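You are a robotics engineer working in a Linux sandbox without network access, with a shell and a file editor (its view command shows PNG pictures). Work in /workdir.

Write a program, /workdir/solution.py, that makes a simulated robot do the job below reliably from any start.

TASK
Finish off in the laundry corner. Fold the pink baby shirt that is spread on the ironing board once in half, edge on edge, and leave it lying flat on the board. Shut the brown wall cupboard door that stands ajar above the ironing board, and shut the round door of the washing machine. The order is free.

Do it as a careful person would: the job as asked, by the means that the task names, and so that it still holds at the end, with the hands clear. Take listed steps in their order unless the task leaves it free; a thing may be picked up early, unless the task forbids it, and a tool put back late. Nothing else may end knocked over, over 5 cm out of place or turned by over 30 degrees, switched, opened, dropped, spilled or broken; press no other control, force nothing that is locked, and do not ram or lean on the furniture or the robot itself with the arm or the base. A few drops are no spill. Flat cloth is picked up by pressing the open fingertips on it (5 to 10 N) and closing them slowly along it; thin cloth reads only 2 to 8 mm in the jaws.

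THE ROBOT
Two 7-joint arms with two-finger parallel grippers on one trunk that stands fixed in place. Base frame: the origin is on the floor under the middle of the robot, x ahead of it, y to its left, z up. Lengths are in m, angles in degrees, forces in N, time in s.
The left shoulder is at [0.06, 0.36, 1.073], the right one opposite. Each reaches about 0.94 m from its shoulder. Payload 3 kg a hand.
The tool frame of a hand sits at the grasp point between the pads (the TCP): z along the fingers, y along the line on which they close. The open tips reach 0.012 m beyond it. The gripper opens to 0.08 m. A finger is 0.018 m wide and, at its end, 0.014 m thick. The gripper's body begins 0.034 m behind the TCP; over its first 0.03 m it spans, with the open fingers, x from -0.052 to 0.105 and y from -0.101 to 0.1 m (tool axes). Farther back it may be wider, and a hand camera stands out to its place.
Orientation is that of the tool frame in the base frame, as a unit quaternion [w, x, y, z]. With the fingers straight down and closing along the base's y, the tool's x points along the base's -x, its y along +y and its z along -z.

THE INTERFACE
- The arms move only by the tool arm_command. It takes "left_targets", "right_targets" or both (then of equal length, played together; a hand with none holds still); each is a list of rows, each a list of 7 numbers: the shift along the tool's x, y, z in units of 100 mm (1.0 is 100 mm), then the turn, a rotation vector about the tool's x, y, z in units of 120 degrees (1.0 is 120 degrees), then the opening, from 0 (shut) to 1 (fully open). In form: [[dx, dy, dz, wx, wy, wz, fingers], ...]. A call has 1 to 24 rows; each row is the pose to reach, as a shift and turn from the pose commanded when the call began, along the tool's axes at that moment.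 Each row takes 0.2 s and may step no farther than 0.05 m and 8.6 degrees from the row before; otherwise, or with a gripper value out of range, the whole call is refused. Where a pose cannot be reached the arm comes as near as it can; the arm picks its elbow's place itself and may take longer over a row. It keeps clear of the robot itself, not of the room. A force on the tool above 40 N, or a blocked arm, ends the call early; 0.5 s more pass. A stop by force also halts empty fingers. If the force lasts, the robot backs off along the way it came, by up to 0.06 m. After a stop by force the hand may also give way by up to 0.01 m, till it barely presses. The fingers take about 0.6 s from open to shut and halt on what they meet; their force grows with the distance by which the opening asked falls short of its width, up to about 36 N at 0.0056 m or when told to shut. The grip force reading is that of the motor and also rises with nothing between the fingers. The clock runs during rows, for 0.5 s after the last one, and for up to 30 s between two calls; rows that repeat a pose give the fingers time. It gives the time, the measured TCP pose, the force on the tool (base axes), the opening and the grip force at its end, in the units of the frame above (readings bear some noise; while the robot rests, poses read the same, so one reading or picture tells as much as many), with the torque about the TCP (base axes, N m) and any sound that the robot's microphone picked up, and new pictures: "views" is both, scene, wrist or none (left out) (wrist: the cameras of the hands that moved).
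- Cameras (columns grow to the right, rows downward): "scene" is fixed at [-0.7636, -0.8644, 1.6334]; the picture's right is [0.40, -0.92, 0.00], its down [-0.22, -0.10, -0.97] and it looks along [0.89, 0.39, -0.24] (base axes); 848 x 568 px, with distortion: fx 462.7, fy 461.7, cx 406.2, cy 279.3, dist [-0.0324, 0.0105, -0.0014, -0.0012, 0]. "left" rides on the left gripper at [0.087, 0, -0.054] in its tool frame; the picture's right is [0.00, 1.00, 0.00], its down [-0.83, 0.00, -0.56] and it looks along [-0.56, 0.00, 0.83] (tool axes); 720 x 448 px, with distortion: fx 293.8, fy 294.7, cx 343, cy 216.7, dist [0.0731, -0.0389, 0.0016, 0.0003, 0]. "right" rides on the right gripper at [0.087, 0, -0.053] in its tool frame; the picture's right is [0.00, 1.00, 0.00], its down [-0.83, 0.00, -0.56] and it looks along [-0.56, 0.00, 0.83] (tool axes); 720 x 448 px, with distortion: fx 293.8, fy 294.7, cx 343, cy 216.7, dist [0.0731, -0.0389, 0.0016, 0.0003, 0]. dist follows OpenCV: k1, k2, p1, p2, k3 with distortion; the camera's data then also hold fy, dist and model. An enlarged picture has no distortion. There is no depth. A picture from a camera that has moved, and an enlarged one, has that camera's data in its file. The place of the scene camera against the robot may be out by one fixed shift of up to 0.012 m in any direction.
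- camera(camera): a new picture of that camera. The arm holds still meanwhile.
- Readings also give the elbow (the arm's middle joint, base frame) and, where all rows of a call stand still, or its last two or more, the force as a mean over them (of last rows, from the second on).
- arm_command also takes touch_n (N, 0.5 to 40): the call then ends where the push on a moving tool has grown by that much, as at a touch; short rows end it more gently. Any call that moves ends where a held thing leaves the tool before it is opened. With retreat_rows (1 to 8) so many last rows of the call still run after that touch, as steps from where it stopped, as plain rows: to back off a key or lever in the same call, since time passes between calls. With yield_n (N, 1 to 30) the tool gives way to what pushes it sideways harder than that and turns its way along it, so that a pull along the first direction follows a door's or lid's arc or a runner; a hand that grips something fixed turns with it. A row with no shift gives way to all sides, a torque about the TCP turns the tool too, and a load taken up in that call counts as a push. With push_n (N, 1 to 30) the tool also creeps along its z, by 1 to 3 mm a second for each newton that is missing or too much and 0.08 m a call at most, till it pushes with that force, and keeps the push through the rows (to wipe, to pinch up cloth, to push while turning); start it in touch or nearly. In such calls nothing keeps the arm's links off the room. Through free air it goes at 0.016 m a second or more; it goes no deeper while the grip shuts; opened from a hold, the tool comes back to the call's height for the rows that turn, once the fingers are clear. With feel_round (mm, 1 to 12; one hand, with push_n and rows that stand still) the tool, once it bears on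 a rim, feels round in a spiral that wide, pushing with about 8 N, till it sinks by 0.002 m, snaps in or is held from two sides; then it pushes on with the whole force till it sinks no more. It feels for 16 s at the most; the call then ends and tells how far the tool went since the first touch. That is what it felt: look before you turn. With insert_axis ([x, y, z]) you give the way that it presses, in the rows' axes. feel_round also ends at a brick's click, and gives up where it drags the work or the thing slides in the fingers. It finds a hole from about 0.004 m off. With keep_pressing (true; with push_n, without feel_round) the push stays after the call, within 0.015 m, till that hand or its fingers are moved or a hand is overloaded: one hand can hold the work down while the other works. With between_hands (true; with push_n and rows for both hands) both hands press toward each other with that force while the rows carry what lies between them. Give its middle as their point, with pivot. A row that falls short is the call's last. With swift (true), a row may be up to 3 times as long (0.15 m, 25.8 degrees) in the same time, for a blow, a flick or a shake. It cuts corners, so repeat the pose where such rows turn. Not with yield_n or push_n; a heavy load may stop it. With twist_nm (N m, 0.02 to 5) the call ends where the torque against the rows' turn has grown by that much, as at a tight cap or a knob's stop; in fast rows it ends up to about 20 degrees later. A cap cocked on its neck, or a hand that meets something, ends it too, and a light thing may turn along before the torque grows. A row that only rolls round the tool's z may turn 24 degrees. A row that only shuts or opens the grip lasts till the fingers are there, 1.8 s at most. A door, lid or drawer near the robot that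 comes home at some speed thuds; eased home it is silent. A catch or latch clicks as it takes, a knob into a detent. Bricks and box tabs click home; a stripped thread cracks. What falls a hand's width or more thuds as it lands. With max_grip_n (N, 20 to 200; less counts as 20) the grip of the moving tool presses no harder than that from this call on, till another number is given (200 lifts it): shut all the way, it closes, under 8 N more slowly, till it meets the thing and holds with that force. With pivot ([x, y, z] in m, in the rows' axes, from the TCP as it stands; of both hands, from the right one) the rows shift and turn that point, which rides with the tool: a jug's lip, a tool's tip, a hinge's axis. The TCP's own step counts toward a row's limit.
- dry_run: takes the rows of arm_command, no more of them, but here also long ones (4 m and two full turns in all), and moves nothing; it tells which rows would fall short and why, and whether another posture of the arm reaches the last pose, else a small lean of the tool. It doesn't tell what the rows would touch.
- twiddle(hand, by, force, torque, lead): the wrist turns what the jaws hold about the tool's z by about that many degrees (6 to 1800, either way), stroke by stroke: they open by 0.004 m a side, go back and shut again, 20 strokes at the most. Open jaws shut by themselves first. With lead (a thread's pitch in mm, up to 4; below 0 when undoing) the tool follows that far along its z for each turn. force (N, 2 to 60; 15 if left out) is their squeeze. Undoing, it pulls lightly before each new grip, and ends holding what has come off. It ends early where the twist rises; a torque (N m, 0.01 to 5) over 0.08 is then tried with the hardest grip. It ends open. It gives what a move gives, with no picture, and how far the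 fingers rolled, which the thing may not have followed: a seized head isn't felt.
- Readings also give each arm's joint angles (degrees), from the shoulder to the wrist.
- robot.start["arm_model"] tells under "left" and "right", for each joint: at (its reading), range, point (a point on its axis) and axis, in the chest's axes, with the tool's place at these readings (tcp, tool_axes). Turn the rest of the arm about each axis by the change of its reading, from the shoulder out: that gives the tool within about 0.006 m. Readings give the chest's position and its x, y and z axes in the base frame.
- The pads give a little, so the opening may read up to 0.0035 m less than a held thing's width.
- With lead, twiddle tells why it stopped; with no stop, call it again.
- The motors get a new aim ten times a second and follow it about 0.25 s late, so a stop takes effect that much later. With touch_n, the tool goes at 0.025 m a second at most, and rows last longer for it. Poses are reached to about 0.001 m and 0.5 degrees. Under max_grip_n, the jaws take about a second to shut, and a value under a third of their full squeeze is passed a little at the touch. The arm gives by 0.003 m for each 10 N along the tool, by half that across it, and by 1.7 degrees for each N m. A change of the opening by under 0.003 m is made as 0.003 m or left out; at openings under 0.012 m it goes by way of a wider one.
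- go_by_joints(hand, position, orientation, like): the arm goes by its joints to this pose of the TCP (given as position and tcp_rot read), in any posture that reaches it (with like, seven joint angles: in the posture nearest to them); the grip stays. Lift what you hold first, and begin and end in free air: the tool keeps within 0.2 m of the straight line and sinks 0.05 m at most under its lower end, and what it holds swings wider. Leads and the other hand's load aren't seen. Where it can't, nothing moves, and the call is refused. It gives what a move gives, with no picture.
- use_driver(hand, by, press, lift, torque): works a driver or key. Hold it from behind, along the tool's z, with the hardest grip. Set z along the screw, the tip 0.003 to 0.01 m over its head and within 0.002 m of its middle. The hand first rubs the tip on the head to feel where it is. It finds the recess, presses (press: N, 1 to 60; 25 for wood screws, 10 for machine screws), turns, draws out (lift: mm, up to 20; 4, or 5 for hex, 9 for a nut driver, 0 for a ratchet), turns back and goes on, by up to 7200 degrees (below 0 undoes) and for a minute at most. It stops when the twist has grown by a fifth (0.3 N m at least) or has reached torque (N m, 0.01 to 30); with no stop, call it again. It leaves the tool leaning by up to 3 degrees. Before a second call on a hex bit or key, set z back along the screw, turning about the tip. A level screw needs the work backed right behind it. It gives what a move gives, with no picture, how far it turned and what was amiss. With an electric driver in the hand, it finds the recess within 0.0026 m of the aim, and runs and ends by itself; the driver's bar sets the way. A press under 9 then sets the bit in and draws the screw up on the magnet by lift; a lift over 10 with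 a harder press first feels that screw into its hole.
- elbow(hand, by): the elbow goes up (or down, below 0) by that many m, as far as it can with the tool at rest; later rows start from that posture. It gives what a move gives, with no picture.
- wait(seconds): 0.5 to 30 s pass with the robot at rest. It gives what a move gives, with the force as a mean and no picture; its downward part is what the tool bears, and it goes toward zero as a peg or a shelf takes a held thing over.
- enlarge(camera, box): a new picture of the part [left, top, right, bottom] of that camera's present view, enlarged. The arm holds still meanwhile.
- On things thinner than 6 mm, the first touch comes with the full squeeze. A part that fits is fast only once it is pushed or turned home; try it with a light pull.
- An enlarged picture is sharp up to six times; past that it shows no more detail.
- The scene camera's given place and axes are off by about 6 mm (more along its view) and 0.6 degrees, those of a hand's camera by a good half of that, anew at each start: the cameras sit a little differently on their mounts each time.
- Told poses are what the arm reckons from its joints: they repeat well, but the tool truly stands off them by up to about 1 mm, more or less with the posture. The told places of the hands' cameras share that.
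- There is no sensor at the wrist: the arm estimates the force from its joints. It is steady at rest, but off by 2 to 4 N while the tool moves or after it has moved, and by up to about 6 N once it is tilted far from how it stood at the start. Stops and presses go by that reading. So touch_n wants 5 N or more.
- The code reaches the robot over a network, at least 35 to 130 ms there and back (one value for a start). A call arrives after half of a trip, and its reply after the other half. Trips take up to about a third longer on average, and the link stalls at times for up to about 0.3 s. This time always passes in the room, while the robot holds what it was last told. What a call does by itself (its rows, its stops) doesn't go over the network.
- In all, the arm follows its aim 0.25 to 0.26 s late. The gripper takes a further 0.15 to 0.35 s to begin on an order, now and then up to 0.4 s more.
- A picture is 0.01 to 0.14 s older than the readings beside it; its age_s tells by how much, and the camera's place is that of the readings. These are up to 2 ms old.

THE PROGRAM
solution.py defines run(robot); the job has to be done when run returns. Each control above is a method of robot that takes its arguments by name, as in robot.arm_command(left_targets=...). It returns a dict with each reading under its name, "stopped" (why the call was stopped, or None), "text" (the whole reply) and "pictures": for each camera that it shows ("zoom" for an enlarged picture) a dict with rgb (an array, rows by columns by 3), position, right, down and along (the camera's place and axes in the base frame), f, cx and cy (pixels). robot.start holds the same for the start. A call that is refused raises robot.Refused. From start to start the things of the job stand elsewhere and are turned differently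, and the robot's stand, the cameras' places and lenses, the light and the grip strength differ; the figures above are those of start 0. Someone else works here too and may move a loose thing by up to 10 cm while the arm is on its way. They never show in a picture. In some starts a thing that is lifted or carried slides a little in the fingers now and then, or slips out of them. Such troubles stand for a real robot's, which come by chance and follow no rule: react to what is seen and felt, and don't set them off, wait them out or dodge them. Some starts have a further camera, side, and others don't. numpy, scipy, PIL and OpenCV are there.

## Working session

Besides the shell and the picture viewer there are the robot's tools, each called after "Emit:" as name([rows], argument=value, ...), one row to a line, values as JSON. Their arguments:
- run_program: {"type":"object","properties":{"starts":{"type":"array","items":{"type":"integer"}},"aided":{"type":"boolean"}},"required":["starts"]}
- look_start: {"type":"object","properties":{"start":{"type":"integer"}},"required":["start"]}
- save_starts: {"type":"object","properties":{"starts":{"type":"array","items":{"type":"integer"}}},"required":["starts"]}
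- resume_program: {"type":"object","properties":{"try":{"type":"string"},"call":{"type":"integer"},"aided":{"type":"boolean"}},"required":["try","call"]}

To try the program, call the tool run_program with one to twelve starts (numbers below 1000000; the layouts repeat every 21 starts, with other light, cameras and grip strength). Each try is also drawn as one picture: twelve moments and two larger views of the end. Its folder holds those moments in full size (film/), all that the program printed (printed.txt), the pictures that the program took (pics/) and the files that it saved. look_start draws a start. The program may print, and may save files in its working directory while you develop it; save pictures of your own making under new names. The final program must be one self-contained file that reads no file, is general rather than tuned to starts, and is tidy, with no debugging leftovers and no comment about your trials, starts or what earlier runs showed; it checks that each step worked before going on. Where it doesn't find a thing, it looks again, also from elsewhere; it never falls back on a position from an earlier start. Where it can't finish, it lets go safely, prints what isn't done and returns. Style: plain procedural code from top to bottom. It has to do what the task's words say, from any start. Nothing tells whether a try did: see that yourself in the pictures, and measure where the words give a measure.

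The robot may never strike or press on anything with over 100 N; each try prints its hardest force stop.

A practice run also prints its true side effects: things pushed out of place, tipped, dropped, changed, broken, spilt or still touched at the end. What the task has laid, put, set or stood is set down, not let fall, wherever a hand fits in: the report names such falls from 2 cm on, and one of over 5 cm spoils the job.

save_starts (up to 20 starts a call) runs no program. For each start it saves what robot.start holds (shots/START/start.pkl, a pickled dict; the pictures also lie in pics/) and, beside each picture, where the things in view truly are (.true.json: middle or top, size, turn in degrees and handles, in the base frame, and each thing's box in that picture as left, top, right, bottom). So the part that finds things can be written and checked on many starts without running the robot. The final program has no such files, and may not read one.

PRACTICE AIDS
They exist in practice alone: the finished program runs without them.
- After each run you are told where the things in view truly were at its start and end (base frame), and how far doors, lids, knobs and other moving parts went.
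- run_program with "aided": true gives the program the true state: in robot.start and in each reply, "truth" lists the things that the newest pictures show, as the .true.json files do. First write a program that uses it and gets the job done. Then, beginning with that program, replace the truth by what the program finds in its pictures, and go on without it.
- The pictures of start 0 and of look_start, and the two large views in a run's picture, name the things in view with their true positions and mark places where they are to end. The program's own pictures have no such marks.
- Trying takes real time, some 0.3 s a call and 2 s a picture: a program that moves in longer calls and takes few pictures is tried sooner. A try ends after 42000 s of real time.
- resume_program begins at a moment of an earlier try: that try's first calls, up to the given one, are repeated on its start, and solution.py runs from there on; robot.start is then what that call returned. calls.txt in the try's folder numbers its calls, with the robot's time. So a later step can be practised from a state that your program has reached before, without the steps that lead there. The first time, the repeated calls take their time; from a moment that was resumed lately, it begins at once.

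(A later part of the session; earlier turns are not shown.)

View /workdir/view/a.png

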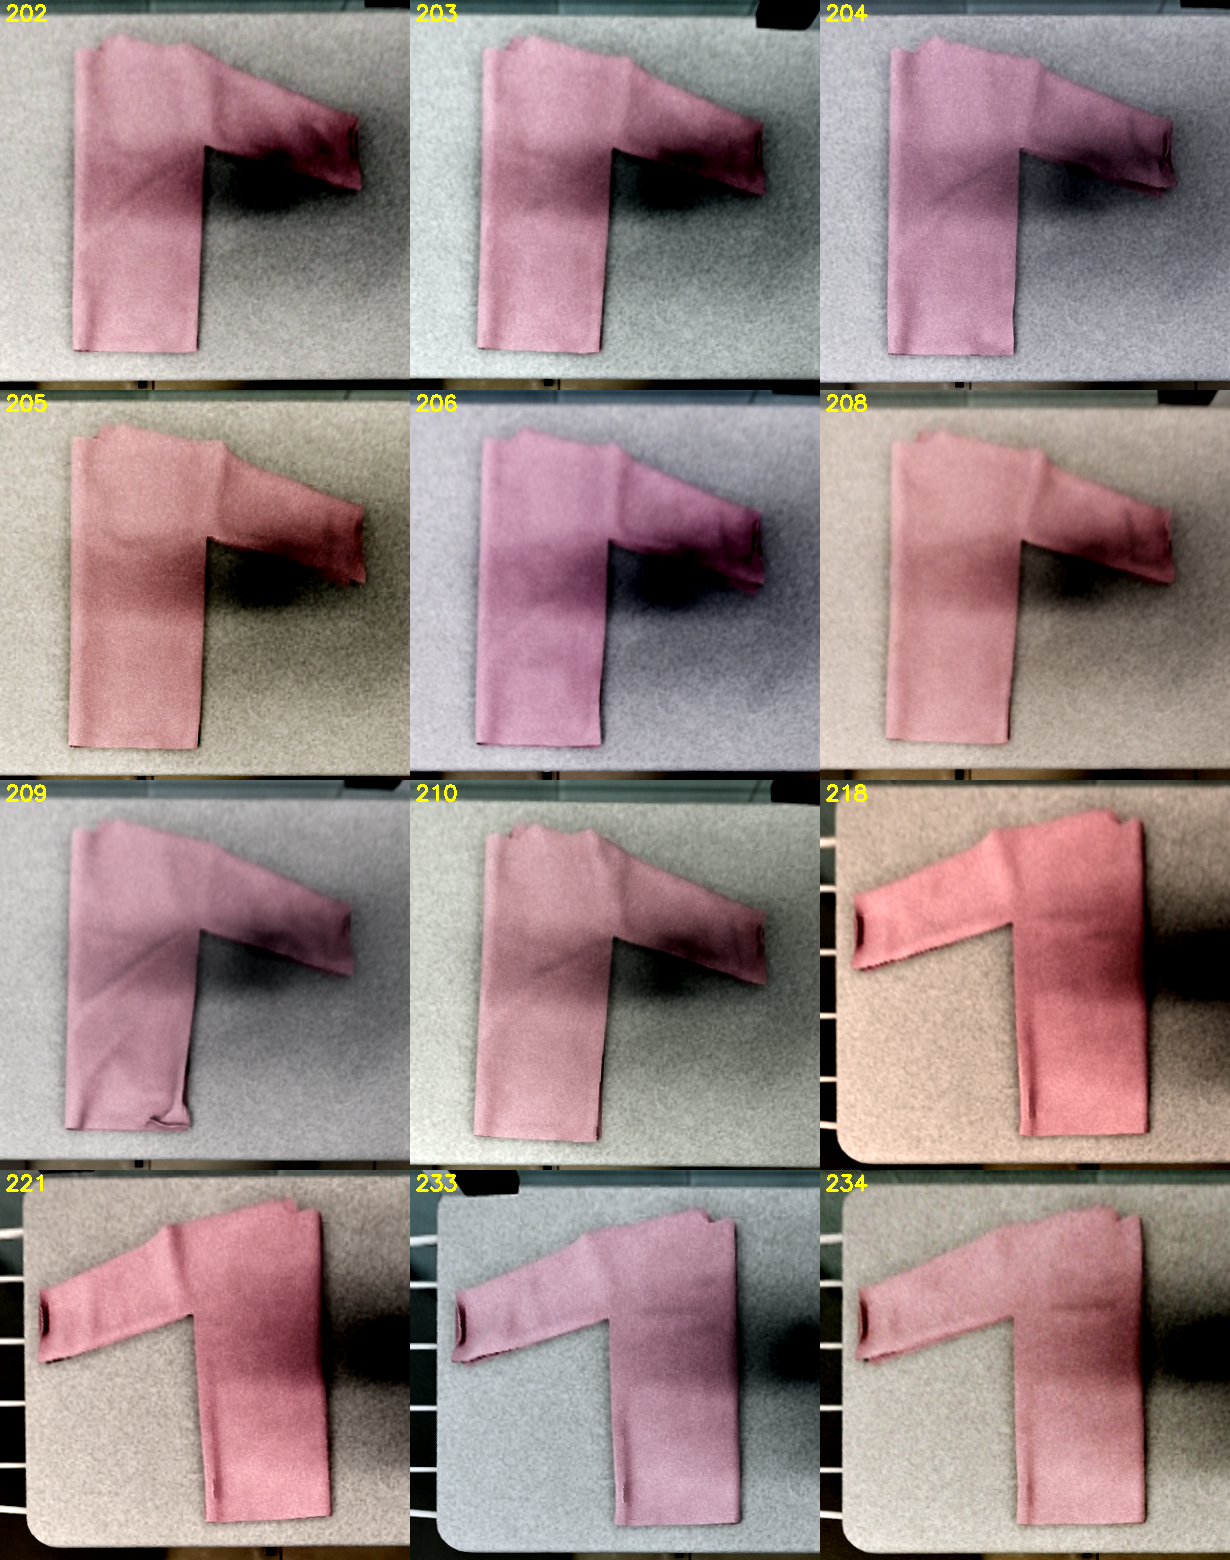

